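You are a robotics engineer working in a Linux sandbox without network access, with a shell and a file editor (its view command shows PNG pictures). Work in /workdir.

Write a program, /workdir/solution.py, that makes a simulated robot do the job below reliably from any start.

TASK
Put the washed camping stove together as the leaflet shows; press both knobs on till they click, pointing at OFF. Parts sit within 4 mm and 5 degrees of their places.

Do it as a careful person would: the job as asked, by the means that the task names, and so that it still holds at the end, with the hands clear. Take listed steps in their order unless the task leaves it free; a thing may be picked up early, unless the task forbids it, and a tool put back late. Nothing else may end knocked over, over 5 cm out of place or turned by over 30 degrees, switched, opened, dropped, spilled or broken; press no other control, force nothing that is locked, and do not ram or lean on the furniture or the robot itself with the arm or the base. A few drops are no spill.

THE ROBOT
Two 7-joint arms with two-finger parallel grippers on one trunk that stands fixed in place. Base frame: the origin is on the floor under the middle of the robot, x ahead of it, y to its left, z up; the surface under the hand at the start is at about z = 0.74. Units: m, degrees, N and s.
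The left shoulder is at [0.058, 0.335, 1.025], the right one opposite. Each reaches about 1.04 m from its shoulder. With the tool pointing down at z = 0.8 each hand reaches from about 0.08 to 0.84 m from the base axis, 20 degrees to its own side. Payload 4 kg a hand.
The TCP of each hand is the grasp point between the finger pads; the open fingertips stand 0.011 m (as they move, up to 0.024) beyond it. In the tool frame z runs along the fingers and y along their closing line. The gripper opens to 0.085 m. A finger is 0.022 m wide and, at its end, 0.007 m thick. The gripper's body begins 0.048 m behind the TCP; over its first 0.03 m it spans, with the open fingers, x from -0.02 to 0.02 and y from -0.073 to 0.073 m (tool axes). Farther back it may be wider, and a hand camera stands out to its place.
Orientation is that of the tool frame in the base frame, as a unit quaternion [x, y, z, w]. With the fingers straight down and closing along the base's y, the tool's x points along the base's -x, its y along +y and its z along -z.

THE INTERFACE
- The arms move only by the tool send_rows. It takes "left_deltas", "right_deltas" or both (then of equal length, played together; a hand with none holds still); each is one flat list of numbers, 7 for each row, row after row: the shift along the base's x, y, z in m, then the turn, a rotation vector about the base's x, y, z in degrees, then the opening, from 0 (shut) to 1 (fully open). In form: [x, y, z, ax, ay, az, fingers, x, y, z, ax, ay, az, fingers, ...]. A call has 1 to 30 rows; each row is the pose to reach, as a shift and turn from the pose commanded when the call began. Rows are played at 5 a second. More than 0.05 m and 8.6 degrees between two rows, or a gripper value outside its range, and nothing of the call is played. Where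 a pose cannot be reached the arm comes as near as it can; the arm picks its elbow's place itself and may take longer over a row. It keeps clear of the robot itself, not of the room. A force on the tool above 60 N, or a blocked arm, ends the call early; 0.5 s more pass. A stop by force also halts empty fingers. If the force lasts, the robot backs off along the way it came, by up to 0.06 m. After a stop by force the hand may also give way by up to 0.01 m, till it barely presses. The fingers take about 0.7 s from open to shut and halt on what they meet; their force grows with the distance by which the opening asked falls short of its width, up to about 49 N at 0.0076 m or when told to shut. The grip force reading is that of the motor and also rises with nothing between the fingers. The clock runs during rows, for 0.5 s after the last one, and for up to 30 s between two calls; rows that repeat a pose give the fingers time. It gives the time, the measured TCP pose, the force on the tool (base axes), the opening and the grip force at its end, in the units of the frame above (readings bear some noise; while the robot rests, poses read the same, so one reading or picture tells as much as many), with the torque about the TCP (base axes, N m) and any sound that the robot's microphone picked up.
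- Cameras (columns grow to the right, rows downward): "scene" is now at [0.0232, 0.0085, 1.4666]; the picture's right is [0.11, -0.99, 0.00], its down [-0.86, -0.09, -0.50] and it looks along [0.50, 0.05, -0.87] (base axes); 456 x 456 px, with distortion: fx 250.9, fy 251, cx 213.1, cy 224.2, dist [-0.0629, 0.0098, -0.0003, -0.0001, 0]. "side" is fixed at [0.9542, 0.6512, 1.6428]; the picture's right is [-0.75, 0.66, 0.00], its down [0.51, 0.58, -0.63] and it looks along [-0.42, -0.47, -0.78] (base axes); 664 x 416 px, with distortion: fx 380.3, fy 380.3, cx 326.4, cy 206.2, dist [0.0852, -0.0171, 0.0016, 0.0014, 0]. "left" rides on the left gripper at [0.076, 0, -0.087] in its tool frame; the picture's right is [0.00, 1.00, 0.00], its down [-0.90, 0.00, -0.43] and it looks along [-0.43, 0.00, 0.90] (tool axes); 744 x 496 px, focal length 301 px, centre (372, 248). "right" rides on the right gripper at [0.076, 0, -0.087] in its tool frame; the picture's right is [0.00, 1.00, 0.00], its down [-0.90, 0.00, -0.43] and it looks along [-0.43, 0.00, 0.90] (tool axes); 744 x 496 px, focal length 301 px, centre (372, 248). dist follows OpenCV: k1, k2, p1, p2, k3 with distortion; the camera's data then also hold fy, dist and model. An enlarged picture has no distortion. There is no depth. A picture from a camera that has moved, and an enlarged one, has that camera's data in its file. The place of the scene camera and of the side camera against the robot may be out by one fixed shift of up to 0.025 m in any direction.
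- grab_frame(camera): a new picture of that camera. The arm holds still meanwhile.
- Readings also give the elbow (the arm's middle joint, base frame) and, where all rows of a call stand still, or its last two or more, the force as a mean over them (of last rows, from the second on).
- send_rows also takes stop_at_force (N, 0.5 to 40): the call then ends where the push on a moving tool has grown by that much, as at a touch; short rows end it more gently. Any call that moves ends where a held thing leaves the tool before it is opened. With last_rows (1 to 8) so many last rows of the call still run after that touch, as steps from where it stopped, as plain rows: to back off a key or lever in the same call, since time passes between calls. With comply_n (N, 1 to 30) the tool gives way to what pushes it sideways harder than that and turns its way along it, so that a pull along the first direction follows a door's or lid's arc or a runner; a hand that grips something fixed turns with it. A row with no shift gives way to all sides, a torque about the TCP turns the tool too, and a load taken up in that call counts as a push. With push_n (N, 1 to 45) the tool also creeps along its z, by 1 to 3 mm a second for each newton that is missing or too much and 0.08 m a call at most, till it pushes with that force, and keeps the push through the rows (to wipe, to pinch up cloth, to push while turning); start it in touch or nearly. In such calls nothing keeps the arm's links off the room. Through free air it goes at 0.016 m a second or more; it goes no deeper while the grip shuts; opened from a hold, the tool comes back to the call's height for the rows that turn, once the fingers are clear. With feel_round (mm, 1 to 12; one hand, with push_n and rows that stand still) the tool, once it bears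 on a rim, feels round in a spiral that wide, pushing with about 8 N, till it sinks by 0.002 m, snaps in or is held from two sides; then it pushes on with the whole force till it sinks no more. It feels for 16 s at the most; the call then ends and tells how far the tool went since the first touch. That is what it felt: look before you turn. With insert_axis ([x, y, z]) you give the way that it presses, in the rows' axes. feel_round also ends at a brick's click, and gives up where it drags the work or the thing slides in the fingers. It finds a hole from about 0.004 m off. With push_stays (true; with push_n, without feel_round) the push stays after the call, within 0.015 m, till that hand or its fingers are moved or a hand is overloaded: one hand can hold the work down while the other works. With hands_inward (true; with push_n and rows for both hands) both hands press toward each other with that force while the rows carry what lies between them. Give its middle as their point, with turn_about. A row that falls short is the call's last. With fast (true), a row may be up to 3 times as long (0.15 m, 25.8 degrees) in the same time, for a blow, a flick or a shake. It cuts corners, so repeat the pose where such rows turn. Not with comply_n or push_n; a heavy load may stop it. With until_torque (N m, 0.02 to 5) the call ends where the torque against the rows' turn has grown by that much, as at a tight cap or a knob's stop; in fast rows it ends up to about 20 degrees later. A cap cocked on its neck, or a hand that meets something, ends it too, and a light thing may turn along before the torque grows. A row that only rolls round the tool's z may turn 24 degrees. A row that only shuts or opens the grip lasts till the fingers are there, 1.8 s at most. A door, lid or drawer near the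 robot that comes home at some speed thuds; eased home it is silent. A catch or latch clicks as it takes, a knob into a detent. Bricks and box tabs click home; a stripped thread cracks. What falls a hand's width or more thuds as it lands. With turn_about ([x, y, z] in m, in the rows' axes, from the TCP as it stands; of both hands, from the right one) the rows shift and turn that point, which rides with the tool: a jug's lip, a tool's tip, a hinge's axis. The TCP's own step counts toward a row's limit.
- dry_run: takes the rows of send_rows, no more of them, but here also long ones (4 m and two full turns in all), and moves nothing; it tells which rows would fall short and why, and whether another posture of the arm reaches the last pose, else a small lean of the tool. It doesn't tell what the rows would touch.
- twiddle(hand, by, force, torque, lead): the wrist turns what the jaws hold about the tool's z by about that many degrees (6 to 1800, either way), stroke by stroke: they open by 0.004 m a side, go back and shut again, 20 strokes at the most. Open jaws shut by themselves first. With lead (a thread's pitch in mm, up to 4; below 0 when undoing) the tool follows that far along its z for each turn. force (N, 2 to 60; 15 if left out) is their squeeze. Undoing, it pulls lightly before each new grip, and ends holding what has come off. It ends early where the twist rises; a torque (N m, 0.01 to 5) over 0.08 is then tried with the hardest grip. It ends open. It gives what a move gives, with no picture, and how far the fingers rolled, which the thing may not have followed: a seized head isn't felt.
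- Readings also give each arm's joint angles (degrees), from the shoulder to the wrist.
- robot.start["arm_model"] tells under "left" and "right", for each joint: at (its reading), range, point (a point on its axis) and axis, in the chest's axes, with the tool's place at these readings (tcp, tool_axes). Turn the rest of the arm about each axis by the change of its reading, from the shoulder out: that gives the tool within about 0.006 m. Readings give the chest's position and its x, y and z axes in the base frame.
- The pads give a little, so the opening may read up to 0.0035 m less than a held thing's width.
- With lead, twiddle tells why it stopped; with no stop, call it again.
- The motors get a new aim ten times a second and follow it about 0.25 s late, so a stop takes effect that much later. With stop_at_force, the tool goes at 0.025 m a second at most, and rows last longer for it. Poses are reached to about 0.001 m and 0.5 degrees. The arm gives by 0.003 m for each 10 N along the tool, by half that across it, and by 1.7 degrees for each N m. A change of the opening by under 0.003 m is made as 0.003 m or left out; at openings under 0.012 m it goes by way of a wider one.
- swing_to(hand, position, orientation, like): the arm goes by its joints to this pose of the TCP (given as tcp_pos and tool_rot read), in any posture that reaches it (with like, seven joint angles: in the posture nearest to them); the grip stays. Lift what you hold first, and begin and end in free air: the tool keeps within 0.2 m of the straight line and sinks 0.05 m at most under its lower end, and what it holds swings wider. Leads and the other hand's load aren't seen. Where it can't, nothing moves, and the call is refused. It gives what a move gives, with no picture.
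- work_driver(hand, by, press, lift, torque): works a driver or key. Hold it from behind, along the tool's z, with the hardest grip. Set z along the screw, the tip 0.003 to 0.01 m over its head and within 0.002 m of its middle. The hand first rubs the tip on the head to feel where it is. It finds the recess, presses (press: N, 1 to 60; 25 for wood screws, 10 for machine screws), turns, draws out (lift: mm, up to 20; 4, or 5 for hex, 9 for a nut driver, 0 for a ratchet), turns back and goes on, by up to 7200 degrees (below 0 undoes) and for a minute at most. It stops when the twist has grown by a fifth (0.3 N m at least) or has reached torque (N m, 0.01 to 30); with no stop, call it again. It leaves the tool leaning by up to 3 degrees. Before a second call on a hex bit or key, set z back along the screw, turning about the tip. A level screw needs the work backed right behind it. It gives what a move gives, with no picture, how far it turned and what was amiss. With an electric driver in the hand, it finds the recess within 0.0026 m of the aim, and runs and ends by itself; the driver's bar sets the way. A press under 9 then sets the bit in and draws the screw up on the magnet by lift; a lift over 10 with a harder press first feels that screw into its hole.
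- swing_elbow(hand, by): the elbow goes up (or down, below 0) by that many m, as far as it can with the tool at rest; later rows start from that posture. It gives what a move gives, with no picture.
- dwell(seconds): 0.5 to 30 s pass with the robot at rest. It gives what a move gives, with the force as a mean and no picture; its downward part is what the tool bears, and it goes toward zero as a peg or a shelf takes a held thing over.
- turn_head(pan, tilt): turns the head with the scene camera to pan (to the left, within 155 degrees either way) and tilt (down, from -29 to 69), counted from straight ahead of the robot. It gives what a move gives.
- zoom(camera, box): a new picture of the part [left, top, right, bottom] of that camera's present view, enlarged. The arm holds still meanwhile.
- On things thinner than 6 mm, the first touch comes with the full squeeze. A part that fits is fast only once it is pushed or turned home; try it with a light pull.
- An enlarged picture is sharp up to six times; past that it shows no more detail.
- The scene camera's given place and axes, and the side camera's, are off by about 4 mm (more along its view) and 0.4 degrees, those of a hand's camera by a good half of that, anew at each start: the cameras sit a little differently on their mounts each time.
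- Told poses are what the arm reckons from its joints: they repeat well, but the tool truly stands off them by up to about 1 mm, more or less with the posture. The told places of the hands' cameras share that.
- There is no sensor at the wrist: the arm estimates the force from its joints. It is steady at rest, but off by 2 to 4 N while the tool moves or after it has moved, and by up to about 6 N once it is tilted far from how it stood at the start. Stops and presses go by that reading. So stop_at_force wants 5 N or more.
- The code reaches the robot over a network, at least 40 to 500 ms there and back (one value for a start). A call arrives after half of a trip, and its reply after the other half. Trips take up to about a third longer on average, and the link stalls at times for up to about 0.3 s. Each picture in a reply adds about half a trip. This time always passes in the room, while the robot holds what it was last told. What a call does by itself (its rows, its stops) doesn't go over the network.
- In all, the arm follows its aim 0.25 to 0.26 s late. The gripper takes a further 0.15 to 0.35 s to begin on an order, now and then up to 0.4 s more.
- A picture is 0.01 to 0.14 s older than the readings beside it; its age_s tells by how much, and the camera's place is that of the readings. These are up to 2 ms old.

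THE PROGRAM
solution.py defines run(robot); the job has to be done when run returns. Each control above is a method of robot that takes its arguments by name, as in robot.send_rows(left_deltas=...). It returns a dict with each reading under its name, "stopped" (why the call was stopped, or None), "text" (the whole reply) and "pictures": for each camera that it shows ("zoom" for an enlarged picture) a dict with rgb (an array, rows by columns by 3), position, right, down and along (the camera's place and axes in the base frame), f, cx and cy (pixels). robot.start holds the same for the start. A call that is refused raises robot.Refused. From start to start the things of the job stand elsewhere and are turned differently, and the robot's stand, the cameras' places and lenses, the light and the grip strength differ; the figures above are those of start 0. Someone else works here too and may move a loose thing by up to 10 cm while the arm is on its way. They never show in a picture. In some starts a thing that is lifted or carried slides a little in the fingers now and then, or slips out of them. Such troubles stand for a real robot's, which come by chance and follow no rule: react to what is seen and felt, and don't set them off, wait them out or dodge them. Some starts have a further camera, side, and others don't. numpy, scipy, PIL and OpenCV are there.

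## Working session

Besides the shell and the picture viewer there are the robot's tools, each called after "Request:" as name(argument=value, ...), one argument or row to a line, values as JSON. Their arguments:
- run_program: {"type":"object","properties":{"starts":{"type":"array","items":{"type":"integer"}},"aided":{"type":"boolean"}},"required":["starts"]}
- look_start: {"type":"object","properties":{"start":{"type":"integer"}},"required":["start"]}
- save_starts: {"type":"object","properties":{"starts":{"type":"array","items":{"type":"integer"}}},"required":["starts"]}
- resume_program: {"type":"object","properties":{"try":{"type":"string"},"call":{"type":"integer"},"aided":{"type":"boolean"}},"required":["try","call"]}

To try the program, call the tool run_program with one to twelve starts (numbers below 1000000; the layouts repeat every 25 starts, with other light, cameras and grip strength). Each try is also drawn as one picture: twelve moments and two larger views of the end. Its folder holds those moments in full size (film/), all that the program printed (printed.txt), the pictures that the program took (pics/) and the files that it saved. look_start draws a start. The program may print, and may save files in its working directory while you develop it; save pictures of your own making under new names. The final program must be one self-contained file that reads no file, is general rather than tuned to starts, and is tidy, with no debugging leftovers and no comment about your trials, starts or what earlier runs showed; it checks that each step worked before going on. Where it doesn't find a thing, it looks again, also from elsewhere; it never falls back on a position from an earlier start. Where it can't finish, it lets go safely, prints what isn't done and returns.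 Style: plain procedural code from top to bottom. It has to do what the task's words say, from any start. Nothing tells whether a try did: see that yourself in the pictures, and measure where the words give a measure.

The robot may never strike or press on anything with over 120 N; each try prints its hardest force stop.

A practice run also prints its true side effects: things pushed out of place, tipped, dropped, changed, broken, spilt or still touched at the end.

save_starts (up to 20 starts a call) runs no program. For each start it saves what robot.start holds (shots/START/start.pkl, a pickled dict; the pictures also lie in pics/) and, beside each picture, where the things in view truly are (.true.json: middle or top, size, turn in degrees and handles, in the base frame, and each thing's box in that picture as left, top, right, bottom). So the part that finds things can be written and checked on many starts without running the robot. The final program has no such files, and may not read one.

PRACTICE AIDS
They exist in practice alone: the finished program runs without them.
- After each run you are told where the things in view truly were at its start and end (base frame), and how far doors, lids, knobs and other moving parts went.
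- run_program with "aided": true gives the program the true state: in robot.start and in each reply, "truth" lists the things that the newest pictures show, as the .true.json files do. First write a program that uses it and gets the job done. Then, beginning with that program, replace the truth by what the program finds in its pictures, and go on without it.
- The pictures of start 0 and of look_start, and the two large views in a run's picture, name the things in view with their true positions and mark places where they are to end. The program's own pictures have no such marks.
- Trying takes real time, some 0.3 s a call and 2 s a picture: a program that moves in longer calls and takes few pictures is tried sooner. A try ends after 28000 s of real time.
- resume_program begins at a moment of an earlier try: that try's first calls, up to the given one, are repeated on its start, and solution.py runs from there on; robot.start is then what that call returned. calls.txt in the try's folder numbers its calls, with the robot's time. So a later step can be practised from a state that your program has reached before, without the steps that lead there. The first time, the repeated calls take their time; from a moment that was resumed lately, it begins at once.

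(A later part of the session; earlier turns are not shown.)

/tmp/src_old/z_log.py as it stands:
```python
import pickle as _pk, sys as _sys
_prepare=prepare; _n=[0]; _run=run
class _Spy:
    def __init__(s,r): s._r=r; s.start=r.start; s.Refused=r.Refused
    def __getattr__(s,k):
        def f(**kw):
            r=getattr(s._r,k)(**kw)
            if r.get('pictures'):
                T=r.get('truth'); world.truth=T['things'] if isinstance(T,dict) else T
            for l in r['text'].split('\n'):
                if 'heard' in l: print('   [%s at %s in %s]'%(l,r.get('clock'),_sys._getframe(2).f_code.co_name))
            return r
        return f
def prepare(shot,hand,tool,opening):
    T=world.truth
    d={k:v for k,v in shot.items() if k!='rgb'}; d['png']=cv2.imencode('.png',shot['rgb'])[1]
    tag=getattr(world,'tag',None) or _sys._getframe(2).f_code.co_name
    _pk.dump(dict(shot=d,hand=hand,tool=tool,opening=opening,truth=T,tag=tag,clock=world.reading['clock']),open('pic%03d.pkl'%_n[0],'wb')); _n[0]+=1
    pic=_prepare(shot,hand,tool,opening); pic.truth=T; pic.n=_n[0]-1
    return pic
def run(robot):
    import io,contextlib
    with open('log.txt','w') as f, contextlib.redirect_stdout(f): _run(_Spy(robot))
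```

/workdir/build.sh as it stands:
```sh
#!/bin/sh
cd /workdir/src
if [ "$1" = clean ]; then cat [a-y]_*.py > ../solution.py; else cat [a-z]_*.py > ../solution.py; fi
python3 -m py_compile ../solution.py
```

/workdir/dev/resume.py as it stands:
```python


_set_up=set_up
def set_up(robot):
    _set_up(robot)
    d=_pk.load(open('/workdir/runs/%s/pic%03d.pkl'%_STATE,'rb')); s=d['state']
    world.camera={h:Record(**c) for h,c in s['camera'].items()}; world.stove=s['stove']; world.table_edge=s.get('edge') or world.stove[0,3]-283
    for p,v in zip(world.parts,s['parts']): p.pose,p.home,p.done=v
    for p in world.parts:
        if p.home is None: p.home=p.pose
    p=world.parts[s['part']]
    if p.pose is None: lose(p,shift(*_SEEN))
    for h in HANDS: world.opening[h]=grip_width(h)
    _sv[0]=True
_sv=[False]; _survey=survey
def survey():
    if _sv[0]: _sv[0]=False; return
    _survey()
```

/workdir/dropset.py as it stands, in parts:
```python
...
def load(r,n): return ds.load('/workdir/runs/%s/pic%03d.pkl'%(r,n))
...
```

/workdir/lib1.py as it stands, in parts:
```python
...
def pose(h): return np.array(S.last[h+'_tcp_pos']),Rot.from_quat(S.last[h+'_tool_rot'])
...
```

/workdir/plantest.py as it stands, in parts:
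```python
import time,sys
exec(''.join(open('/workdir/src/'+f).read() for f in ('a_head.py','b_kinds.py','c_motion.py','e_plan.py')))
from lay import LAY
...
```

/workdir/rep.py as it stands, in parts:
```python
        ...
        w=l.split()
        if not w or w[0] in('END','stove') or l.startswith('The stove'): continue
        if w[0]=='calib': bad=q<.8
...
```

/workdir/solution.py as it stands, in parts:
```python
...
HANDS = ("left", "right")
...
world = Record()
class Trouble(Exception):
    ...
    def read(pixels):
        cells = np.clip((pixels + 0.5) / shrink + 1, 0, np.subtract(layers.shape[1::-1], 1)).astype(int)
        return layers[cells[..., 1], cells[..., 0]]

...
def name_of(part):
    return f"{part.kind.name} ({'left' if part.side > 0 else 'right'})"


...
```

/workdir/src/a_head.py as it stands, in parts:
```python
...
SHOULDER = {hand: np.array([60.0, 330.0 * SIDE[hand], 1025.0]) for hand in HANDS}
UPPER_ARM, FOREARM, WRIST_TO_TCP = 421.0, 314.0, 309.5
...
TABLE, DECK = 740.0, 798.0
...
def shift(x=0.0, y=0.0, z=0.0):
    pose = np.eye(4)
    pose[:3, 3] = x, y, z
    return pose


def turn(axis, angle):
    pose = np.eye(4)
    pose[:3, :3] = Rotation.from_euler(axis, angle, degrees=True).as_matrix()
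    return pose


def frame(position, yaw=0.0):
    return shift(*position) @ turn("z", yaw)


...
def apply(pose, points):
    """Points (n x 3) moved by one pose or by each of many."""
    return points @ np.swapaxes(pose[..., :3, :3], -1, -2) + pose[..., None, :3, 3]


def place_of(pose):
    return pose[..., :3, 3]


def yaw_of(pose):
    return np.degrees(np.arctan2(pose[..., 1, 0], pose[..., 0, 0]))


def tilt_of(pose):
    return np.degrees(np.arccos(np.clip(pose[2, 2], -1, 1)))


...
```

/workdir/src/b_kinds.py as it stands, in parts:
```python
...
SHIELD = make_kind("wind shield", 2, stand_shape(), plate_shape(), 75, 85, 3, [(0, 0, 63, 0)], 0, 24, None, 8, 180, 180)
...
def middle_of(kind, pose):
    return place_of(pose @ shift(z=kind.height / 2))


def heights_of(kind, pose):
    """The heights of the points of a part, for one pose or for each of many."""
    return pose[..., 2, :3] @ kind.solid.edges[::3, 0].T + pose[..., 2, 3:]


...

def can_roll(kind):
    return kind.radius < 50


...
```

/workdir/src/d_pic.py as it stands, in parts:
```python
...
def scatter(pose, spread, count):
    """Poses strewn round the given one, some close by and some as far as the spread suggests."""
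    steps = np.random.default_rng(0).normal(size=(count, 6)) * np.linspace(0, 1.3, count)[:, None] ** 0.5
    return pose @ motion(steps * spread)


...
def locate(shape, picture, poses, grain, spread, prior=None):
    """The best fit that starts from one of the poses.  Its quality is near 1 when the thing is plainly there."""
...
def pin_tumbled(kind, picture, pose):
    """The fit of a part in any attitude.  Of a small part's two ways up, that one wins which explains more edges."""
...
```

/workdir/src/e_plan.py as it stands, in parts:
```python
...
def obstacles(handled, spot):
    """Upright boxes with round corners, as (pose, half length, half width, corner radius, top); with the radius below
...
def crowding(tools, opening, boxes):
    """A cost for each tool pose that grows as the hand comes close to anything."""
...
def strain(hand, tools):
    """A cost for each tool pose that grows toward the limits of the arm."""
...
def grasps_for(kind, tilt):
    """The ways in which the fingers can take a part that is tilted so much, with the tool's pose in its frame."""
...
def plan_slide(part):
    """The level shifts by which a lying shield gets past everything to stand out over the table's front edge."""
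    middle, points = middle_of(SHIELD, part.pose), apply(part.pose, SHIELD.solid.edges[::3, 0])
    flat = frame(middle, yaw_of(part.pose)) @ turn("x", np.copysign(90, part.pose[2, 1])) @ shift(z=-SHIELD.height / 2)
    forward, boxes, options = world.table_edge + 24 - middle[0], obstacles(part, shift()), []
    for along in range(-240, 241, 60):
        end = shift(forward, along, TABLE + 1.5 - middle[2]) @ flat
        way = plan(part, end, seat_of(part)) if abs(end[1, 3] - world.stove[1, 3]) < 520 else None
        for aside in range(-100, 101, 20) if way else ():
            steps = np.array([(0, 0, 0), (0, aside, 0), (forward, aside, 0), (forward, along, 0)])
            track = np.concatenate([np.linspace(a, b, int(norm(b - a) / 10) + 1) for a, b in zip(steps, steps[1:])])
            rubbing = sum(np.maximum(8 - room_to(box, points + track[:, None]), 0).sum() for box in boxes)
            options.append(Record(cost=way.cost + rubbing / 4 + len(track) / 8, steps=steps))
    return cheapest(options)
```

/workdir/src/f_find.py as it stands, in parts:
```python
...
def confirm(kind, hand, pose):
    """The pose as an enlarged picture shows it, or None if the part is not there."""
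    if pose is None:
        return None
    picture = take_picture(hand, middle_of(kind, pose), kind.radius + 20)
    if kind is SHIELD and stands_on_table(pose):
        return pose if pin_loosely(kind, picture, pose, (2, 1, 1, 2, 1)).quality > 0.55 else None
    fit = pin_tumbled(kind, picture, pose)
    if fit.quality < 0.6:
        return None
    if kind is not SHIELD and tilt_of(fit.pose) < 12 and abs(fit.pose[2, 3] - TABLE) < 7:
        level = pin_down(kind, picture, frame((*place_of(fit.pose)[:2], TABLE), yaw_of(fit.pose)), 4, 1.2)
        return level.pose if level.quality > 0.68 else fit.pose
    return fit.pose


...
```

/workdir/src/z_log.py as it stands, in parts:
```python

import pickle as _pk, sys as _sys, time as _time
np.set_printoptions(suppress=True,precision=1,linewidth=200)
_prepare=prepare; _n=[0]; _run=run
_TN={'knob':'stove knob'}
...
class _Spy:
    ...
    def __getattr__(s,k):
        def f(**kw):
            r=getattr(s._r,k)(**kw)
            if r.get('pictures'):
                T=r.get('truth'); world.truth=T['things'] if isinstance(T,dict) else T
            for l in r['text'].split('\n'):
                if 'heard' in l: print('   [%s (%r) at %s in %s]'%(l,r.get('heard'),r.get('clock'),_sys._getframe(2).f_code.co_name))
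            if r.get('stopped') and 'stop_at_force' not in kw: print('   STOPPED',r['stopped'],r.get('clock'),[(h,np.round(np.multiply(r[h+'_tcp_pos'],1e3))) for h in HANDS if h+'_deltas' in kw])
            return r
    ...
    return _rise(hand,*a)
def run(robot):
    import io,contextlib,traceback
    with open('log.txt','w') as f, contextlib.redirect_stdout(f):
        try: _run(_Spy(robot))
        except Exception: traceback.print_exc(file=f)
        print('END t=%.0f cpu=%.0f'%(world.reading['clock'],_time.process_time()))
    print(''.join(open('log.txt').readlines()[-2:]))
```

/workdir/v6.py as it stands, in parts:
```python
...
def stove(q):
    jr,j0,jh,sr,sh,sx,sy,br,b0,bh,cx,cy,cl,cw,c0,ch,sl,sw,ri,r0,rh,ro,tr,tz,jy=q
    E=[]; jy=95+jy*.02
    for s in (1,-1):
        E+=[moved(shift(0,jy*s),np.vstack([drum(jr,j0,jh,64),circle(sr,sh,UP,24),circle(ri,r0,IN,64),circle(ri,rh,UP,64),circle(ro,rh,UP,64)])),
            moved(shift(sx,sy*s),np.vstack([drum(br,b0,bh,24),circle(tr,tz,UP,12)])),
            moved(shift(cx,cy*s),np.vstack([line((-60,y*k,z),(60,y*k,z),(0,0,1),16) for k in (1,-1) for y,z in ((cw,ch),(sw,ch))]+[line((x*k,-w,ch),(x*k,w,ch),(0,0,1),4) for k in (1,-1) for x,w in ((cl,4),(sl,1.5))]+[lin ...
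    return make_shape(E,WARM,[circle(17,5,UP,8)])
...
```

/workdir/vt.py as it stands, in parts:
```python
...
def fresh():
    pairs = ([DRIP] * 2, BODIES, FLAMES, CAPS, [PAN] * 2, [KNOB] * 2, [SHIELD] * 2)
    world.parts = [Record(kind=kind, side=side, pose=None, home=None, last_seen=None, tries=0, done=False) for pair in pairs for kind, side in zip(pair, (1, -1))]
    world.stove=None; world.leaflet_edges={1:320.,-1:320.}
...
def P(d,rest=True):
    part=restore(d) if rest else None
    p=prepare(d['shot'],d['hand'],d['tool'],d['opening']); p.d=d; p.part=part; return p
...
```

```bash
cd /workdir; cat > sub.py <<'E'
def sub(f,*pairs):
    p='/workdir/'+(f if '/' in f else 'src/'+f); s=open(p).read()
    for a,b in pairs:
        assert s.count(a)==1,(f,a,s.count(a)); s=s.replace(a,b)
    open(p,'w').write(s)
E
python3 - <<'E'
from sub import sub
sub('dev/resume.py',("    _set_up(robot)\n","    robot.start=dict(robot.start); robot.start['pictures']={h:robot.grab_frame(camera=h)['pictures'][h] for h in HANDS}\n    if 'arm_model' not in robot.start: robot.start['arm_model']=_pk.load(open('/workdir/shots/0/start.pkl','rb'))['arm_model']\n    _set_up(robot)\n"))
sub('src/z_log.py',("            r=getattr(s._r,k)(**kw)\n","            _calls[0]+=1; r=getattr(s._r,k)(**kw)\n"),
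 ("_prepare=prepare; _n=[0]; _run=run","_prepare=prepare; _n=[0]; _run=run; _calls=[0]"),
 ("def run(robot):\n    import io","""_attend=attend_to
def attend_to(part):
    s={k:v for k,v in vars(world).items() if k not in('robot','reading','parts','truth')}
    s['parts']=[{k:v for k,v in vars(p).items() if k!='kind'} for p in world.parts]
    _pk.dump(s,open('snap%04d.pkl'%_calls[0],'wb')); print('-- call',_calls[0],name_of(part))
    return _attend(part)
def run(robot):
    import io"""))
sub('./rep.py',("w[0] in('END','stove')","w[0] in('END','stove','--')"))
open('dev/snap.py','w').write('''

_set_up=set_up
def set_up(robot):
    robot.start=dict(robot.start); robot.start['pictures']=_pk.load(open('/workdir/shots/0/start.pkl','rb'))['pictures']
    if 'arm_model' not in robot.start: robot.start['arm_model']=_pk.load(open('/workdir/shots/0/start.pkl','rb'))['arm_model']
    _set_up(robot)
    s=_pk.load(open('/workdir/runs/%s/snap%04d.pkl'%_SNAP,'rb')); _calls[0]=_SNAP[1]
    for p,v in zip(world.parts,s.pop('parts')): vars(p).update(v)
    vars(world).update(s); _sv[0]=True
_sv=[False]; _survey=survey
def survey():
    if _sv[0]: _sv[0]=False; return
    _survey()
''')
open('res.sh','w').write('''#!/bin/sh
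cd /workdir; ./build.sh; cat dev/snap.py >> solution.py; echo "_SNAP=('$1',$2)" >> solution.py
''')
E
chmod +x res.sh; cat > r114.sh <<'E'
#!/bin/sh
cd /workdir; ./build.sh; cat dev/resume.py >> solution.py; echo "_STATE=('018_start114',83); _SEEN=(663,-378,900)" >> solution.py; python3 -m py_compile solution.py
E
chmod +x r114.sh; ./r114.sh
```

```text
(no output)
```

Request:
resume_program(
  try="018_start114",
  call=369,
  aided=true,
)

```text
start 114: the program ran to its end; ended at 826 s after 98 calls; force stops 0; side effects: none; picture: runs/023_start114/film.png
truly, at the start (base frame, m): drip ring middle [0.513, 0.2, 0.747], turned -91.0 degrees; large burner body middle [0.513, 0.075, 0.75], turned -80.0 degrees; large flame ring middle [0.518, -0.27, 0.748], turned 91.0 degrees; large burner cap middle [0.566, 0.332, 0.747], turned 11.0 degrees; pan support middle [0.745, 0.2, 0.768], turned -110.0 degrees; wind shield middle [0.822, 0.332, 0.786], turned -82.0 degrees; drip ring middle [0.58, -0.395, 0.747], turned -90.0 degrees; small burner body middle [0.464, -0.16, 0.75], turned -86.0 degrees; small flame ring middle [0.488, -0.397, 0.748], turned 91.0 degrees; small burner cap middle [0.536, -0.506, 0.747], turned 144.0 degrees; pan support middle [0.731, -0.414, 0.768], turned 101.0 degrees; wind shield middle [0.667, -0.534, 0.786], turned -92.0 degrees; stove knob middle [0.471, 0.001, 0.75], turned 171.0 degrees; stove knob middle [0.524, -0.143, 0.75], turned 146.0 degrees; camping stove middle [0.707, -0.1, 0.781], turned -90.0 degrees; shield stand middle [0.667, -0.534, 0.755], turned -92.0 degrees
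truly, at the end (base frame, m): drip ring middle [0.725, -0.005, 0.805], turned -61.0 degrees; large burner body middle [0.725, -0.005, 0.813], turned -79.0 degrees; large flame ring middle [0.724, -0.005, 0.825], turned 111.0 degrees; large burner cap middle [0.724, -0.005, 0.835], turned -19.0 degrees; pan support middle [0.724, -0.006, 0.826], turned -180.0 degrees; wind shield middle [0.714, 0.086, 0.84], turned -90.0 degrees; drip ring middle [0.725, -0.195, 0.805], turned -70.0 degrees; small burner body middle [0.724, -0.196, 0.813], turned -96.0 degrees; small flame ring middle [0.725, -0.195, 0.825], turned 114.0 degrees; small burner cap middle [0.725, -0.195, 0.835], turned 175.0 degrees; pan support middle [0.725, -0.195, 0.826], turned 180.0 degrees; wind shield middle [0.463, -0.405, 0.741], turned -169.0 degrees; stove knob middle [0.62, -0.068, 0.811], turned -90.0 degrees; stove knob middle [0.62, -0.132, 0.811], turned -90.0 degrees; shield stand middle [0.667, -0.534, 0.755], turned -92.0 degrees
Not done: wind shield (right)
END t=826 cpu=111
```

```bash
cd /workdir; cat runs/023*/log.txt
```

```text
-- call 2 wind shield (right)
found #002 ws [ 667. -535.]
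  confirm #003 q-0.04 None
  tumbled wind shield err [ 2.2  0.1 -1.8] yaw -3.5 tilt 91.1/90
  confirm #004 q0.92 (np.False_, 'err [ 0.6 -1.8 -2.5] yaw -3.8 tilt 89.0/90')
-- call 10 wind shield (right)
== slide (np.float64(11.5), [[-184.0, 0.0], [-184.0, 60.0]])
The wind shield (right): no hand can take it where it lies
-- call 10 wind shield (right)
found #007 ws [ 667. -533.]
  confirm #008 q-0.01 None
  tumbled wind shield err [ 2.2 -0.1 -1.3] yaw -3.9 tilt 90.4/90
  confirm #009 q0.92 (np.False_, 'err [ 0.6 -1.4 -2.8] yaw -3.7 tilt 88.6/90')
-- call 18 wind shield (right)
== slide (np.float64(11.5), [[-184.0, 0.0], [-184.0, 60.0]])
The wind shield (right): no hand can take it where it lies
-- call 18 wind shield (right)
found #012 ws [ 667. -533.]
  confirm #013 q-0.02 None
  tumbled wind shield err [ 1.7  0.1 -1.4] yaw -3.7 tilt 90.5/90
  confirm #014 q0.91 (np.False_, 'err [ 1.2 -1.5 -3. ] yaw -3.7 tilt 88.5/90')
-- call 26 wind shield (right)
== slide (np.float64(11.5), [[-185.0, 0.0], [-185.0, 60.0]])
The wind shield (right): no hand can take it where it lies
-- call 26 wind shield (right)
found #017 ws [ 667. -534.]
  confirm #018 q0.01 None
  tumbled wind shield err [ 1.6  0.5 -0.8] yaw -3.7 tilt 90.8/90
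  confirm #019 q0.93 (np.False_, 'err [1.7 0.2 0.3] yaw -3.3 tilt 87.1/90')
-- call 34 wind shield (right)
== slide (np.float64(10.5), [[-185.0, 0.0], [-185.0, 0.0]])
  down in slide_to_edge True [ 0.2 -0.1 -0.2] F [-1.0, -0.6, 1.0]
-- call 40 wind shield (right)
found #022 ws MISSING
  tumbled wind shield err [-1.2  0.1 -1.5] yaw 83.8 tilt 90.9/90
  confirm #023 q0.97 (np.False_, 'err [-0.1 -1.3 -2.8] yaw 84.1 tilt 89.2/90')
-- call 48 wind shield (right)
== slide (np.float64(9.2), [[1.0, 0.0], [1.0, 60.0]])
The wind shield (right): no hand can take it where it lies
-- call 48 wind shield (right)
found #026 ws MISSING
  tumbled wind shield err [-0.8 -0.2 -3.6] yaw 84.5 tilt 86.6/90
  confirm #027 q0.98 (np.False_, 'err [-0.4 -1.2 -4.4] yaw 84.1 tilt 89.1/90')
-- call 55 wind shield (right)
== slide (np.float64(9.2), [[2.0, 0.0], [2.0, 60.0]])
The wind shield (right): no hand can take it where it lies
-- call 55 wind shield (right)
found #030 ws MISSING
  tumbled wind shield err [-0.9 -0.1 -0.2] yaw 83.9 tilt 90.2/90
  confirm #031 q0.97 (np.False_, 'err [-0.5 -1.3 -3.2] yaw 84.1 tilt 89.1/90')
-- call 62 wind shield (right)
== slide (np.float64(9.2), [[2.0, 0.0], [2.0, 60.0]])
The wind shield (right): no hand can take it where it lies
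-- call 62 wind shield (right)
found #034 ws MISSING
  tumbled wind shield err [-1.1 -0.1 -1.7] yaw 83.4 tilt 86.3/90
  confirm #035 q0.98 (np.False_, 'err [-0.2 -0.9 -3.2] yaw 84.0 tilt 89.0/90')
-- call 69 wind shield (right)
== slide (np.float64(9.2), [[2.0, 0.0], [2.0, 60.0]])
The wind shield (right): no hand can take it where it lies
-- call 69 wind shield (right)
found #038 ws MISSING
  tumbled wind shield err [-0.2 -0.  -0.3] yaw 83.9 tilt 89.9/90
  confirm #039 q0.97 (np.False_, 'err [-0.2 -1.6 -2.6] yaw 84.0 tilt 89.2/90')
-- call 76 wind shield (right)
== slide (np.float64(9.2), [[2.0, 0.0], [2.0, 60.0]])
The wind shield (right): no hand can take it where it lies
-- call 76 wind shield (right)
found #042 ws MISSING
  tumbled wind shield err [-1.8  0.6 -2.9] yaw 84.3 tilt 90.1/90
  confirm #043 q0.98 (np.False_, 'err [-0.4 -0.6 -3.3] yaw 84.1 tilt 89.0/90')
-- call 83 wind shield (right)
== slide (np.float64(9.2), [[2.0, 0.0], [2.0, 60.0]])
The wind shield (right): no hand can take it where it lies
-- call 83 wind shield (right)
found #046 ws MISSING
  tumbled wind shield err [-0.9 -0.1 -2.3] yaw 83.5 tilt 88.4/90
  confirm #047 q0.97 (np.False_, 'err [-0.4 -1.  -3.4] yaw 84.0 tilt 89.1/90')
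-- call 90 wind shield (right)
== slide (np.float64(9.2), [[2.0, 0.0], [2.0, 60.0]])
The wind shield (right): no hand can take it where it lies
-- call 90 wind shield (right)
found #050 ws MISSING
  tumbled wind shield err [-1.3 -0.3 -2.6] yaw 83.6 tilt 87.9/90
  confirm #051 q0.97 (np.False_, 'err [ 0.  -1.1 -3.2] yaw 84.1 tilt 89.1/90')
-- call 97 wind shield (right)
== slide (np.float64(9.2), [[1.0, 0.0], [1.0, 60.0]])
The wind shield (right): no hand can take it where it lies
Giving up on the wind shield (right).
Not done: wind shield (right)
END t=826 cpu=111
```

```bash
cd /workdir; ls runs/023_start114/ runs/023_start114/film runs/023_start114/pics | head -120; sed -n 30,50p runs/023_start114/calls.txt; cat mont.py; cat vt.py ds.py
```

```text
runs/023_start114/:
calls.txt
film
film.png
log.txt
pic000.pkl
pic001.pkl
pic002.pkl
pic003.pkl
pic004.pkl
pic005.pkl
pic006.pkl
pic007.pkl
pic008.pkl
pic009.pkl
pic010.pkl
pic011.pkl
pic012.pkl
pic013.pkl
pic014.pkl
pic015.pkl
pic016.pkl
pic017.pkl
pic018.pkl
pic019.pkl
pic020.pkl
pic021.pkl
pic022.pkl
pic023.pkl
pic024.pkl
pic025.pkl
pic026.pkl
pic027.pkl
pic028.pkl
pic029.pkl
pic030.pkl
pic031.pkl
pic032.pkl
pic033.pkl
pic034.pkl
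pic035.pkl
pic036.pkl
pic037.pkl
pic038.pkl
pic039.pkl
pic040.pkl
pic041.pkl
pic042.pkl
pic043.pkl
pic044.pkl
pic045.pkl
pic046.pkl
pic047.pkl
pic048.pkl
pic049.pkl
pic050.pkl
pic051.pkl
pics
printed.txt
snap0002.pkl
snap0010.pkl
snap0018.pkl
snap0026.pkl
snap0034.pkl
snap0040.pkl
snap0048.pkl
snap0055.pkl
snap0062.pkl
snap0069.pkl
snap0076.pkl
snap0083.pkl
snap0090.pkl
snap0097.pkl
solution.py

runs/023_start114/film:
00_603s.png
01_635s.png
02_635s.png
03_669s.png
04_669s.png
05_708s.png
06_708s.png
07_745s.png
08_745s.png
09_791s.png
10_791s.png
11_826s.png

runs/023_start114/pics:
419_left.json
419_left.png
420_right.json
420_right.png
422_right.json
422_right.png
424_right.json
424_right.png
426_right.json
426_right.png
427_zoom.json
427_zoom.png
428_zoom.json
428_zoom.png
430_right.json
430_right.png
432_right.json
432_right.png
434_right.json
434_right.png
435_zoom.json
435_zoom.png
436_zoom.json
436_zoom.png
439_right.json
439_right.png
441_right.json
441_right.png
443_right.json
443_right.png
30 49.9 s send_rows
31 50.1 s zoom
32 50.6 s zoom
33 52.9 s send_rows
34 55.2 s send_rows
35 56.9 s send_rows
36 58.5 s send_rows
37 58.7 s zoom
38 60.3 s send_rows
39 65.4 s send_rows
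40 68.7 s send_rows
41 70.4 s send_rows
42 70.6 s zoom
43 72.0 s send_rows
44 73.1 s send_rows
45 74.2 s send_rows
46 75.9 s send_rows
47 77.8 s send_rows
48 80.0 s send_rows
49 82.3 s send_rows
50 82.5 s zoom
#!/usr/bin/env python3
import sys,cv2,numpy as np,os
def mont(files,cols=2,scale=1.0,out='/workdir/m.png',gain=1.0,gamma=1.0):
    ims=[]
    for f in files:
        im=cv2.imread(f) if isinstance(f,str) else f
        if im is None: print('missing',f); continue
        if im.ndim==2: im=cv2.cvtColor(im,cv2.COLOR_GRAY2BGR)
        im=cv2.resize(im,None,fx=scale,fy=scale,interpolation=cv2.INTER_AREA if scale<1 else cv2.INTER_CUBIC)
        if gamma!=1: im=(255*(im/255.)**gamma).astype(np.uint8)
        if isinstance(f,str): cv2.putText(im,os.path.basename(f)[:-4],(3,14),0,0.5,(0,255,0),1)
        ims.append(im)
    H=max(i.shape[0] for i in ims);W=max(i.shape[1] for i in ims)
    rows=(len(ims)+cols-1)//cols
    C=np.zeros((rows*H,cols*W,3),np.uint8)
    for k,i in enumerate(ims): C[k//cols*H:k//cols*H+i.shape[0],k%cols*W:k%cols*W+i.shape[1]]=i
    cv2.imwrite(out,C)
if __name__=='__main__':
    mont(sys.argv[4:],int(sys.argv[1]),float(sys.argv[2]),gamma=float(sys.argv[3]))
"""dev harness"""
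import sys,os,time,pickle,glob
src=''.join(open('/workdir/src/'+f).read() for f in sorted(os.listdir('/workdir/src')) if f[0] in 'abcdefg' and f.endswith('.py'))
open('/tmp/all.py','w').write(src)
exec(compile(src,'/tmp/all.py','exec'))
import ds
from mont import mont
np.set_printoptions(suppress=True,precision=1,linewidth=200)
TN={'knob':'stove knob'}
def runs(*pats): return [r.split('/')[-1] for p in pats for r in sorted(glob.glob('/workdir/runs/'+p))]
def fresh():
    pairs = ([DRIP] * 2, BODIES, FLAMES, CAPS, [PAN] * 2, [KNOB] * 2, [SHIELD] * 2)
    world.parts = [Record(kind=kind, side=side, pose=None, home=None, last_seen=None, tries=0, done=False) for pair in pairs for kind, side in zip(pair, (1, -1))]
    world.stove=None; world.leaflet_edges={1:320.,-1:320.}
def restore(d):
    s=d['state']; fresh(); world.camera={h:Record(**c) for h,c in s['camera'].items()}; world.stove=s['stove']; world.carried=None; world.table_edge=s.get('edge') or (world.stove is not None and world.stove[0,3]-283)
    for p,v in zip(world.parts,s['parts']): p.pose,p.home,p.done=v
    return None if s['part'] is None else world.parts[s['part']]
def P(d,rest=True):
    part=restore(d) if rest else None
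    p=prepare(d['shot'],d['hand'],d['tool'],d['opening']); p.d=d; p.part=part; return p
def survey_pics(run):
    D=list(ds.pics(run,'overview'))[:12]; restore(D[-1]); fresh(); ps=[P(d,False) for d in D]
    for h in HANDS: world.camera[h].tint=np.percentile(np.concatenate([warmth_of(p.colour)[p.free>0] for p in ps if p.hand==h]),75)
    return ps
def tpose(kind,t): return frame(np.array(t['centre'])*1e3-[0,0,kind.height/2],t['yaw']+(45 if kind is PAN else 90))
def trues(kind,d): return [tpose(kind,t) for t in d['truth'] if t['name']==TN.get(kind.name,kind.name)]
def near(kind,d,pose):
    c=trues(kind,d); return min(c,key=lambda t:gap_between(t,pose)) if c else None
def true_stove(run):
    for d in ds.pics(run,'overview'):
        for t in d['truth']:
            if t['name']=='camping stove': return frame((t['centre'][0]*1e3+16,t['centre'][1]*1e3,798))
def overlay(p,items,txt='',mask=True,r=1.2):
    im=p.d['shot']['rgb'][:,:,::-1].copy(); im=(255*(im/255.)**.7).astype(np.uint8)
    if mask:
        cs,_=cv2.findContours((p.free<.5).astype(np.uint8),cv2.RETR_LIST,cv2.CHAIN_APPROX_SIMPLE); cv2.drawContours(im,cs,-1,(255,255,0),1)
    for k,(shape,pose) in enumerate(items):
        e=moved(pose,shape.edges); e=e[((place_of(p.pose)-e[:,0])*e[:,2]).sum(1)>0]
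        for u in project(p,e[:,0]):
            if np.all(np.abs(u)<5000): cv2.circle(im,(int(u[0]*16),int(u[1]*16)),int(r*16),[(255,0,255),(0,255,0),(0,255,255)][k%3],-1,cv2.LINE_AA,4)
    return ds.label(p.d,im,txt)
def curve_offsets(p,curves,pose,reach=1.0):
    out=[]
    for c in curves:
        e=moved(pose,c)
        if not (((place_of(p.pose)-e[:,0])*e[:,2]).sum(1)>0).any(): out.append(np.nan); continue
        _,_,o,t,_=edge_offsets(p,e,reach); out.append(np.median(o[t>.3]) if (t>.3).sum()>1 else np.nan)
    return out
import pickle,glob,cv2,numpy as np
from mont import mont
def load(f):
    d=pickle.load(open(f,'rb')); d['shot']['rgb']=cv2.imdecode(d['shot'].pop('png'),1); d['f']=f; return d
_idx={}
def index(run):
    if run not in _idx: _idx[run]=[(f,pickle.load(open(f,'rb'))['tag']) for f in sorted(glob.glob(run+'/pic*.pkl'))]
    return _idx[run]
def pics(pattern,*words):
    for run in sorted(glob.glob('/workdir/runs/'+pattern)):
        for f,t in index(run):
            if all(w in t for w in words): yield load(f)
def label(d,im=None,txt=''):
    im=(d['shot']['rgb'][:,:,::-1] if im is None else im).copy()
    cv2.putText(im,d['f'].split('/')[-2][4:]+' '+d['f'][-7:-4]+' '+d['tag']+' '+txt,(4,26),0,.8,(0,255,0),2); return im
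if __name__=='__main__':
    import sys
    L=list(pics(sys.argv[1],*sys.argv[4:])); n=int(sys.argv[2]); c=int(sys.argv[3])
    L=[L[i] for i in np.linspace(0,len(L)-1,min(n,len(L))).astype(int)]
    mont([label(d) for d in L],c,2/c,'/workdir/m.png',gamma=.8)
```

View /workdir/runs/023_start114/film.png

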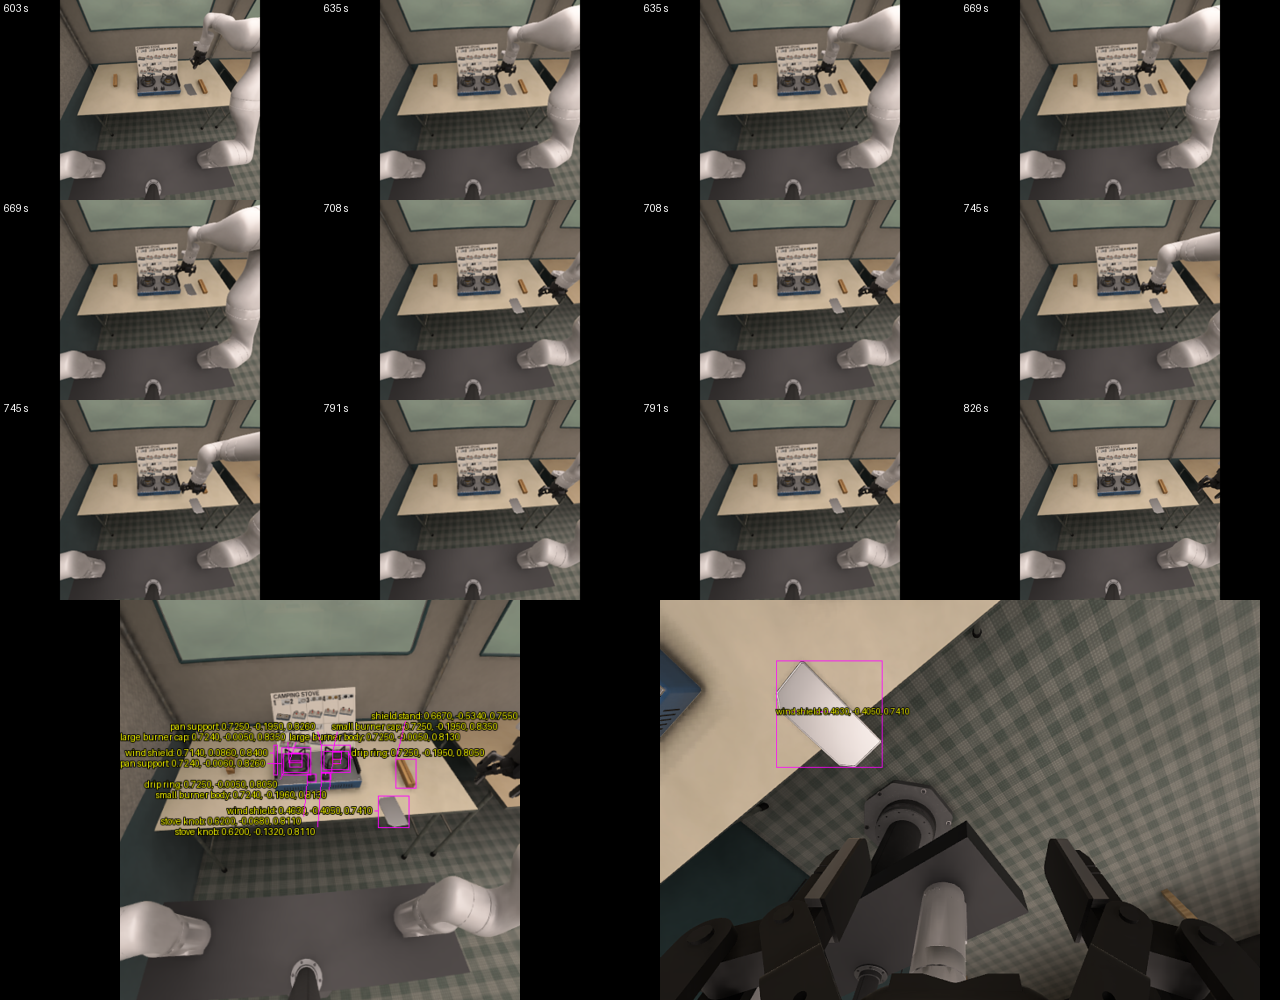

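```bash
cd /workdir; cat > x1.py <<'E'
from vt import *
m=pickle.load(open('shots/0/start.pkl','rb'))['arm_model']['right']
print({k:np.round(v,3).tolist() for k,v in m.items() if k!='note' and not isinstance(v,str)})
def snap(f):
    fresh(); s=pickle.load(open(f,'rb'))
    for p,v in zip(world.parts,s.pop('parts')): vars(p).update(v)
    vars(world).update(s)
snap('runs/023_start114/snap0048.pkl')
p=world.parts[-1]; print(p.pose, world.table_edge, world.stove[:3,3])
for o in grasps_for(SHIELD,90):
    if o.hold[0]:
        for s in (0,180):
            t=(p.pose@turn('z',s)@o.grasp)[None]
            c=crowding(t,19,obstacles(p,p.pose))[0]
            if c<1e9: print(o.lean,s,round(c,1),[ (round(float(strain(h,t)[0]),1), round(norm(place_of(t[0])-WRIST_TO_TCP*t[0,:3,2]-SHOULDER[h]))) for h in HANDS],t[0,:3,2],t[0,:3,0])
E
python3 x1.py
```

```text
Traceback (most recent call last):
  File "/workdir/x1.py", line 3, in <module>
    print({k:np.round(v,3).tolist() for k,v in m.items() if k!='note' and not isinstance(v,str)})
             ~~~~~~~~^^^^^
numpy._core._exceptions._UFuncOutputCastingError: Cannot cast ufunc 'multiply' output from dtype('float64') to dtype('bool') with casting rule 'same_kind'
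```

```bash
cd /workdir; sed -i 's/^print({k:np.round.*/print(m)/' x1.py; python3 x1.py
```

```text
{'at': [-9.44, 18.77, -46.87, 85.31, 13.74, 81.74, 142.19], 'range': [[-175.0, 175.0], [-126.0, 126.0], [-175.0, 175.0], [2.0, 145.0], [-175.0, 175.0], [-117.0, 117.0], [-175.0, 175.0]], 'point': [[0.06, -0.33, -0.1284], [0.0591, -0.3353, 0.0], [0.1249, -0.3527, 0.1992], [0.188, -0.3588, 0.3999], [0.3473, -0.2271, 0.3718], [0.43, -0.1627, 0.3568], [0.4301, -0.1624, 0.1893]], 'axis': [[0.0, 0.0, 1.0], [0.164, 0.9865, 0.0], [-0.3174, 0.0528, -0.9468], [-0.5696, 0.7877, 0.2348], [-0.7816, -0.6074, 0.1419], [-0.6137, 0.7895, -0.0004], [-0.0016, -0.0008, 1.0]], 'slides': [False, False, False, False, False, False, False], 'tcp': [0.4304, -0.1623, 0.0473], 'tool_axes': [[-1.0, -0.0009, -0.0016], [-0.0009, 1.0, 0.0008], [0.0016, 0.0008, -1.0]]}
None 440.326077357146 [ 723.3 -100.8  798. ]Traceback (most recent call last):
  File "/workdir/x1.py", line 13, in <module>
    t=(p.pose@turn('z',s)@o.grasp)[None]
       ~~~~~~^~~~~~~~~~~~
ValueError: matmul: Input operand 0 does not have enough dimensions (has 0, gufunc core with signature (n?,k),(k,m?)->(n?,m?) requires 1)
```

```bash
cd /workdir; python3 - <<'E'
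from sub import sub
sub('z_log.py',("    _pk.dump(s,open('snap%04d.pkl'%_calls[0],'wb')); print(","    _os.path.exists('snap%04d.pkl'%_calls[0]) or _pk.dump(s,open('snap%04d.pkl'%_calls[0],'wb')); print("),("import pickle as _pk,","import os as _os, pickle as _pk,"))
E
cat >> vt.py <<'E'
def snap(f):
    fresh(); s=pickle.load(open(f,'rb'))
    for p,v in zip(world.parts,s.pop('parts')): vars(p).update(v)
    vars(world).update(s)
E
cat > x1.py <<'E'
from vt import *
snap('runs/023_start114/snap0048.pkl')
p=world.parts[-1]; 
d=ds.load('runs/023_start114/pic023.pkl'); pic=P(d,False)
pose=frame((463,-405,741.5),9)@turn('x',90)@shift(z=-42.5)
for sg in (90,-90):
    f=pin_tumbled(SHIELD,pic,frame((463,-405,741.5),9)@turn('x',sg)@shift(z=-42.5)); print(sg,f.quality,f.pose)
    if f.quality>.9: p.pose=frame((463,-405,741.5),yaw_of(f.pose))@turn('x',sg)@shift(z=-42.5)
for y in (-405,-345,-285,-225,-100,-465,-525):
  q=shift(y=y+405)@p.pose
  print('y',y)
  for o in grasps_for(SHIELD,90):
    if o.hold[0] and o.lean%15==0:
        for s in (0,180):
            t=(q@turn('z',s)@o.grasp)[None]
            c=crowding(t,19,obstacles(p,q))[0]
            if c<1e9: print(o.lean,s,round(c,1),[ (round(float(strain(h,t)[0]),1), round(norm(place_of(t[0])-WRIST_TO_TCP*t[0,:3,2]-SHOULDER[h]))) for h in HANDS],t[0,:3,2],t[0,:3,0])
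E
python3 x1.py
```

```text
90 0.7135794431716354 [[   1.     0.     0.1  458.8]
 [   0.1   -0.    -1.  -363.8]
 [  -0.     1.    -0.   739.4]
 [   0.     0.     0.     1. ]]
-90 0.9717512014760245 [[   1.    -0.    -0.1  466.7]
 [   0.1    0.     1.  -448.6]
 [  -0.    -1.     0.   737.6]
 [   0.     0.     0.     1. ]]
y -405
30 0 0.0 [(5.9, 554), (1.4, 386)] [ 0.6 -0.8 -0. ] [0.8 0.6 0. ]
45 0 0.0 [(8.8, 588), (2.1, 336)] [ 0.8 -0.6 -0. ] [0.6 0.8 0. ]
60 0 0.0 [(inf, 645), (inf, 299)] [ 0.9 -0.4  0. ] [0.4 0.9 0. ]
75 0 0.0 [(inf, 718), (inf, 284)] [ 1.  -0.2  0. ] [0.2 1.  0. ]
y -345
30 0 0.0 [(5.3, 507), (2.3, 422)] [ 0.6 -0.8 -0. ] [0.8 0.6 0. ]
45 0 0.0 [(8.4, 537), (3.4, 367)] [ 0.8 -0.6 -0. ] [0.6 0.8 0. ]
60 0 0.0 [(inf, 592), (4.4, 320)] [ 0.9 -0.4  0. ] [0.4 0.9 0. ]
75 0 0.0 [(inf, 664), (inf, 290)] [ 1.  -0.2  0. ] [0.2 1.  0. ]
y -285
30 0 0.0 [(4.5, 462), (3.1, 463)] [ 0.6 -0.8 -0. ] [0.8 0.6 0. ]
45 0 0.0 [(7.9, 488), (4.3, 405)] [ 0.8 -0.6 -0. ] [0.6 0.8 0. ]
60 0 0.0 [(inf, 541), (5.6, 351)] [ 0.9 -0.4  0. ] [0.4 0.9 0. ]
75 0 0.0 [(inf, 610), (inf, 308)] [ 1.  -0.2  0. ] [0.2 1.  0. ]
y -225
30 0 0.0 [(inf, 421), (3.8, 508)] [ 0.6 -0.8 -0. ] [0.8 0.6 0. ]
45 0 0.0 [(7.3, 442), (5.0, 448)] [ 0.8 -0.6 -0. ] [0.6 0.8 0. ]
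60 0 0.0 [(inf, 491), (6.3, 389)] [ 0.9 -0.4  0. ] [0.4 0.9 0. ]
75 0 0.0 [(inf, 558), (7.4, 336)] [ 1.  -0.2  0. ] [0.2 1.  0. ]
y -100
30 0 0.0 [(inf, 355), (4.9, 609)] [ 0.6 -0.8 -0. ] [0.8 0.6 0. ]
45 0 0.0 [(inf, 360), (6.0, 547)] [ 0.8 -0.6 -0. ] [0.6 0.8 0. ]
60 0 0.0 [(inf, 396), (7.1, 482)] [ 0.9 -0.4  0. ] [0.4 0.9 0. ]
75 0 0.0 [(inf, 455), (8.0, 417)] [ 1.  -0.2  0. ] [0.2 1.  0. ]
y -465
30 0 0.0 [(6.4, 604), (0.5, 357)] [ 0.6 -0.8 -0. ] [0.8 0.6 0. ]
45 0 0.0 [(9.1, 640), (0.6, 313)] [ 0.8 -0.6 -0. ] [0.6 0.8 0. ]
60 0 0.0 [(inf, 700), (inf, 288)] [ 0.9 -0.4  0. ] [0.4 0.9 0. ]
75 0 0.0 [(inf, 774), (inf, 290)] [ 1.  -0.2  0. ] [0.2 1.  0. ]
y -525
30 0 0.0 [(6.9, 655), (0.0, 336)] [ 0.6 -0.8 -0. ] [0.8 0.6 0. ]
45 0 0.0 [(10.3, 694), (inf, 300)] [ 0.8 -0.6 -0. ] [0.6 0.8 0. ]
60 0 0.0 [(inf, 755), (inf, 290)] [ 0.9 -0.4  0. ] [0.4 0.9 0. ]
75 0 0.0 [(inf, 830), (inf, 308)] [ 1.  -0.2  0. ] [0.2 1.  0. ]
```

```bash
cd /workdir; python3 - <<'E'
from sub import sub
sub('b_kinds.py',('''def can_roll(kind):''','''def laid_flat(pose):
    """The pose of a shield that lies on the table, nearest to the given one."""
    middle = frame((*middle_of(SHIELD, pose)[:2], TABLE + 1.5), yaw_of(pose))
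    return middle @ turn("x", np.copysign(90, pose[2, 1])) @ shift(z=-SHIELD.height / 2)


def can_roll(kind):'''))
sub('e_plan.py',('''    middle, points = middle_of(SHIELD, part.pose), apply(part.pose, SHIELD.solid.edges[::3, 0])
    flat = frame(middle, yaw_of(part.pose)) @ turn("x", np.copysign(90, part.pose[2, 1])) @ shift(z=-SHIELD.height / 2)
    forward, boxes, options = world.table_edge + 24 - middle[0], obstacles(part, shift()), []
    for along in range(-240, 241, 60):
        end = shift(forward, along, TABLE + 1.5 - middle[2]) @ flat
''','''    points, boxes, options = apply(part.pose, SHIELD.solid.edges[::3, 0]), obstacles(part, shift()), []
    forward = world.table_edge + 24 - middle_of(SHIELD, part.pose)[0]
    for along in range(-240, 241, 60):
        end = shift(forward, along) @ laid_flat(part.pose)
'''))
sub('f_find.py',('''    if kind is not SHIELD and tilt_of(fit.pose) < 12''','''    if kind is SHIELD and heights_of(kind, fit.pose).max() < TABLE + 10:
        spread = (3, 0, 3, 0, 2, 0)
        return locate(kind.solid, picture, scatter(laid_flat(fit.pose), spread, 1000), 1.2, spread).pose
    if kind is not SHIELD and tilt_of(fit.pose) < 12'''))
E
./r114.sh
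```

```text
(no output)
```

Request:
resume_program(
  try="018_start114",
  call=369,
  aided=true,
)

```text
start 114: the program ran to its end; ended at 698 s after 53 calls; force stops 0; side effects: none; picture: runs/024_start114/film.png
truly, at the start (base frame, m): drip ring middle [0.513, 0.2, 0.747], turned -91.0 degrees; large burner body middle [0.513, 0.075, 0.75], turned -80.0 degrees; large flame ring middle [0.518, -0.27, 0.748], turned 91.0 degrees; large burner cap middle [0.566, 0.332, 0.747], turned 11.0 degrees; pan support middle [0.745, 0.2, 0.768], turned -110.0 degrees; wind shield middle [0.822, 0.332, 0.786], turned -82.0 degrees; drip ring middle [0.58, -0.395, 0.747], turned -90.0 degrees; small burner body middle [0.464, -0.16, 0.75], turned -86.0 degrees; small flame ring middle [0.488, -0.397, 0.748], turned 91.0 degrees; small burner cap middle [0.536, -0.506, 0.747], turned 144.0 degrees; pan support middle [0.731, -0.414, 0.768], turned 101.0 degrees; wind shield middle [0.667, -0.534, 0.786], turned -92.0 degrees; stove knob middle [0.471, 0.001, 0.75], turned 171.0 degrees; stove knob middle [0.524, -0.143, 0.75], turned 146.0 degrees; camping stove middle [0.707, -0.1, 0.781], turned -90.0 degrees; shield stand middle [0.667, -0.534, 0.755], turned -92.0 degrees
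truly, at the end (base frame, m): drip ring middle [0.725, -0.005, 0.805], turned -61.0 degrees; large burner body middle [0.725, -0.005, 0.813], turned -79.0 degrees; large flame ring middle [0.724, -0.005, 0.825], turned 111.0 degrees; large burner cap middle [0.724, -0.005, 0.835], turned -19.0 degrees; pan support middle [0.724, -0.006, 0.826], turned -180.0 degrees; wind shield middle [0.714, 0.086, 0.84], turned -90.0 degrees; drip ring middle [0.725, -0.195, 0.805], turned -70.0 degrees; small burner body middle [0.724, -0.196, 0.813], turned -96.0 degrees; small flame ring middle [0.725, -0.195, 0.825], turned 114.0 degrees; small burner cap middle [0.725, -0.195, 0.835], turned 175.0 degrees; pan support middle [0.725, -0.195, 0.826], turned 180.0 degrees; wind shield middle [0.714, -0.286, 0.84], turned -90.0 degrees; stove knob middle [0.62, -0.068, 0.811], turned -90.0 degrees; stove knob middle [0.62, -0.132, 0.811], turned -90.0 degrees; shield stand middle [0.667, -0.534, 0.755], turned -92.0 degrees
The stove is put together.
END t=698 cpu=16
```

```bash
cd /workdir; cat runs/024*/log.txt
```

```text
-- call 2 wind shield (right)
found #002 ws [ 667. -534.]
  confirm #003 q-0.02 None
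  tumbled wind shield err [ 1.2  0.3 -1.9] yaw -3.1 tilt 92.4/90
  confirm #004 q0.90 (np.False_, 'err [1.7 0.8 0.5] yaw -3.7 tilt 90.0/90')
-- call 10 wind shield (right)
== slide (np.float64(11.5), [[-185.0, 0.0], [-185.0, 60.0]])
  down in slide_to_edge True [ 0.6  0.2 -0.3] F [-2.0, 0.4, 0.3]
-- call 17 wind shield (right)
found #007 ws MISSING
  tumbled wind shield err [-0.8 -0.4 -0.5] yaw 83.6 tilt 88.9/90
  confirm #008 q0.89 (np.False_, 'err [ 0.2 -0.1  0.5] yaw 84.5 tilt 90.0/90')
-- call 25 wind shield (right)
== wind shield (right) t=646 ('right', 'lean 25', 'cost 6.8') TILT 90 goal 0
  low #008 q0.89 (array([0., 0., 0.]), 'err [ 0.2 -0.1  0.5] yaw 84.5 tilt 90.0/90')
  hand #008 q0.89 w 2.8 [-0.6  0.  -0.5 -0.   0.3 -0. ] err [218.9  29.7 210.2] yaw 78.9 tilt 0.2/90
  seat #009 q0.93 [ 0.8  1.5 -0. ]
  down in put_on_seat True [ 0.5  0.4 -0.3] F [-0.7, -1.8, 0.1]
  check wind_shield #010 q0.88 ok [-0.1  0.1  1.4  0.1  0.   0.2] err [0.2 0.4 1.9] yaw 0.2 tilt 0.1/0
  check pan_support #012 q0.80 ok [ 0.5  0.4 -0.2 -0.  -0.1  0.1] err [-0.1  1.  -0.3] yaw 0.2 tilt 0.1/0
  check knob #013 q0.96 ok [ 0.1  0.5 -0.3  0.   0.1  0.1] err [-0.2  0.4 -0.5] yaw 0.1 tilt 0.2/0
  check wind_shield #014 q0.94 ok [-0.4  0.2  0.4 -0.4 -0.2 -2.2] err [-1.  -0.5  0.6] yaw -0.8 tilt 0.6/0
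  check large_burner_cap #015 q0.89 ok [ 0.4  0.4 -0.2 -0.  -0.   0. ] err [-0.3  0.4 -0.8] tilt 0.3/0
  check pan_support #017 q0.88 ok [-0.1 -0.1  0.5 -0.1 -0.1 -0.1] err [-0.3 -0.2  0.2] yaw -0.2 tilt 0.1/0
  check knob #018 q0.95 ok [-0.3 -0.4  0.3 -0.1  0.1  0.1] err [-0.2 -0.3  0.2] yaw -0.1 tilt 0.2/0
  check wind_shield #019 q0.93 ok [-0.3 -0.  -0.5  0.   0.1 -0.2] err [-0.1  0.3  1.3] yaw 0.0 tilt 0.2/0
  check small_burner_cap #020 q0.98 ok [ 0.  -0.1  0.5 -0.  -0.4  0. ] err [-0.1 -0.4 -0.1] tilt 0.7/0
The stove is put together.
END t=698 cpu=16
```

```bash
cd /workdir; ./build.sh
```

```text
(no output)
```

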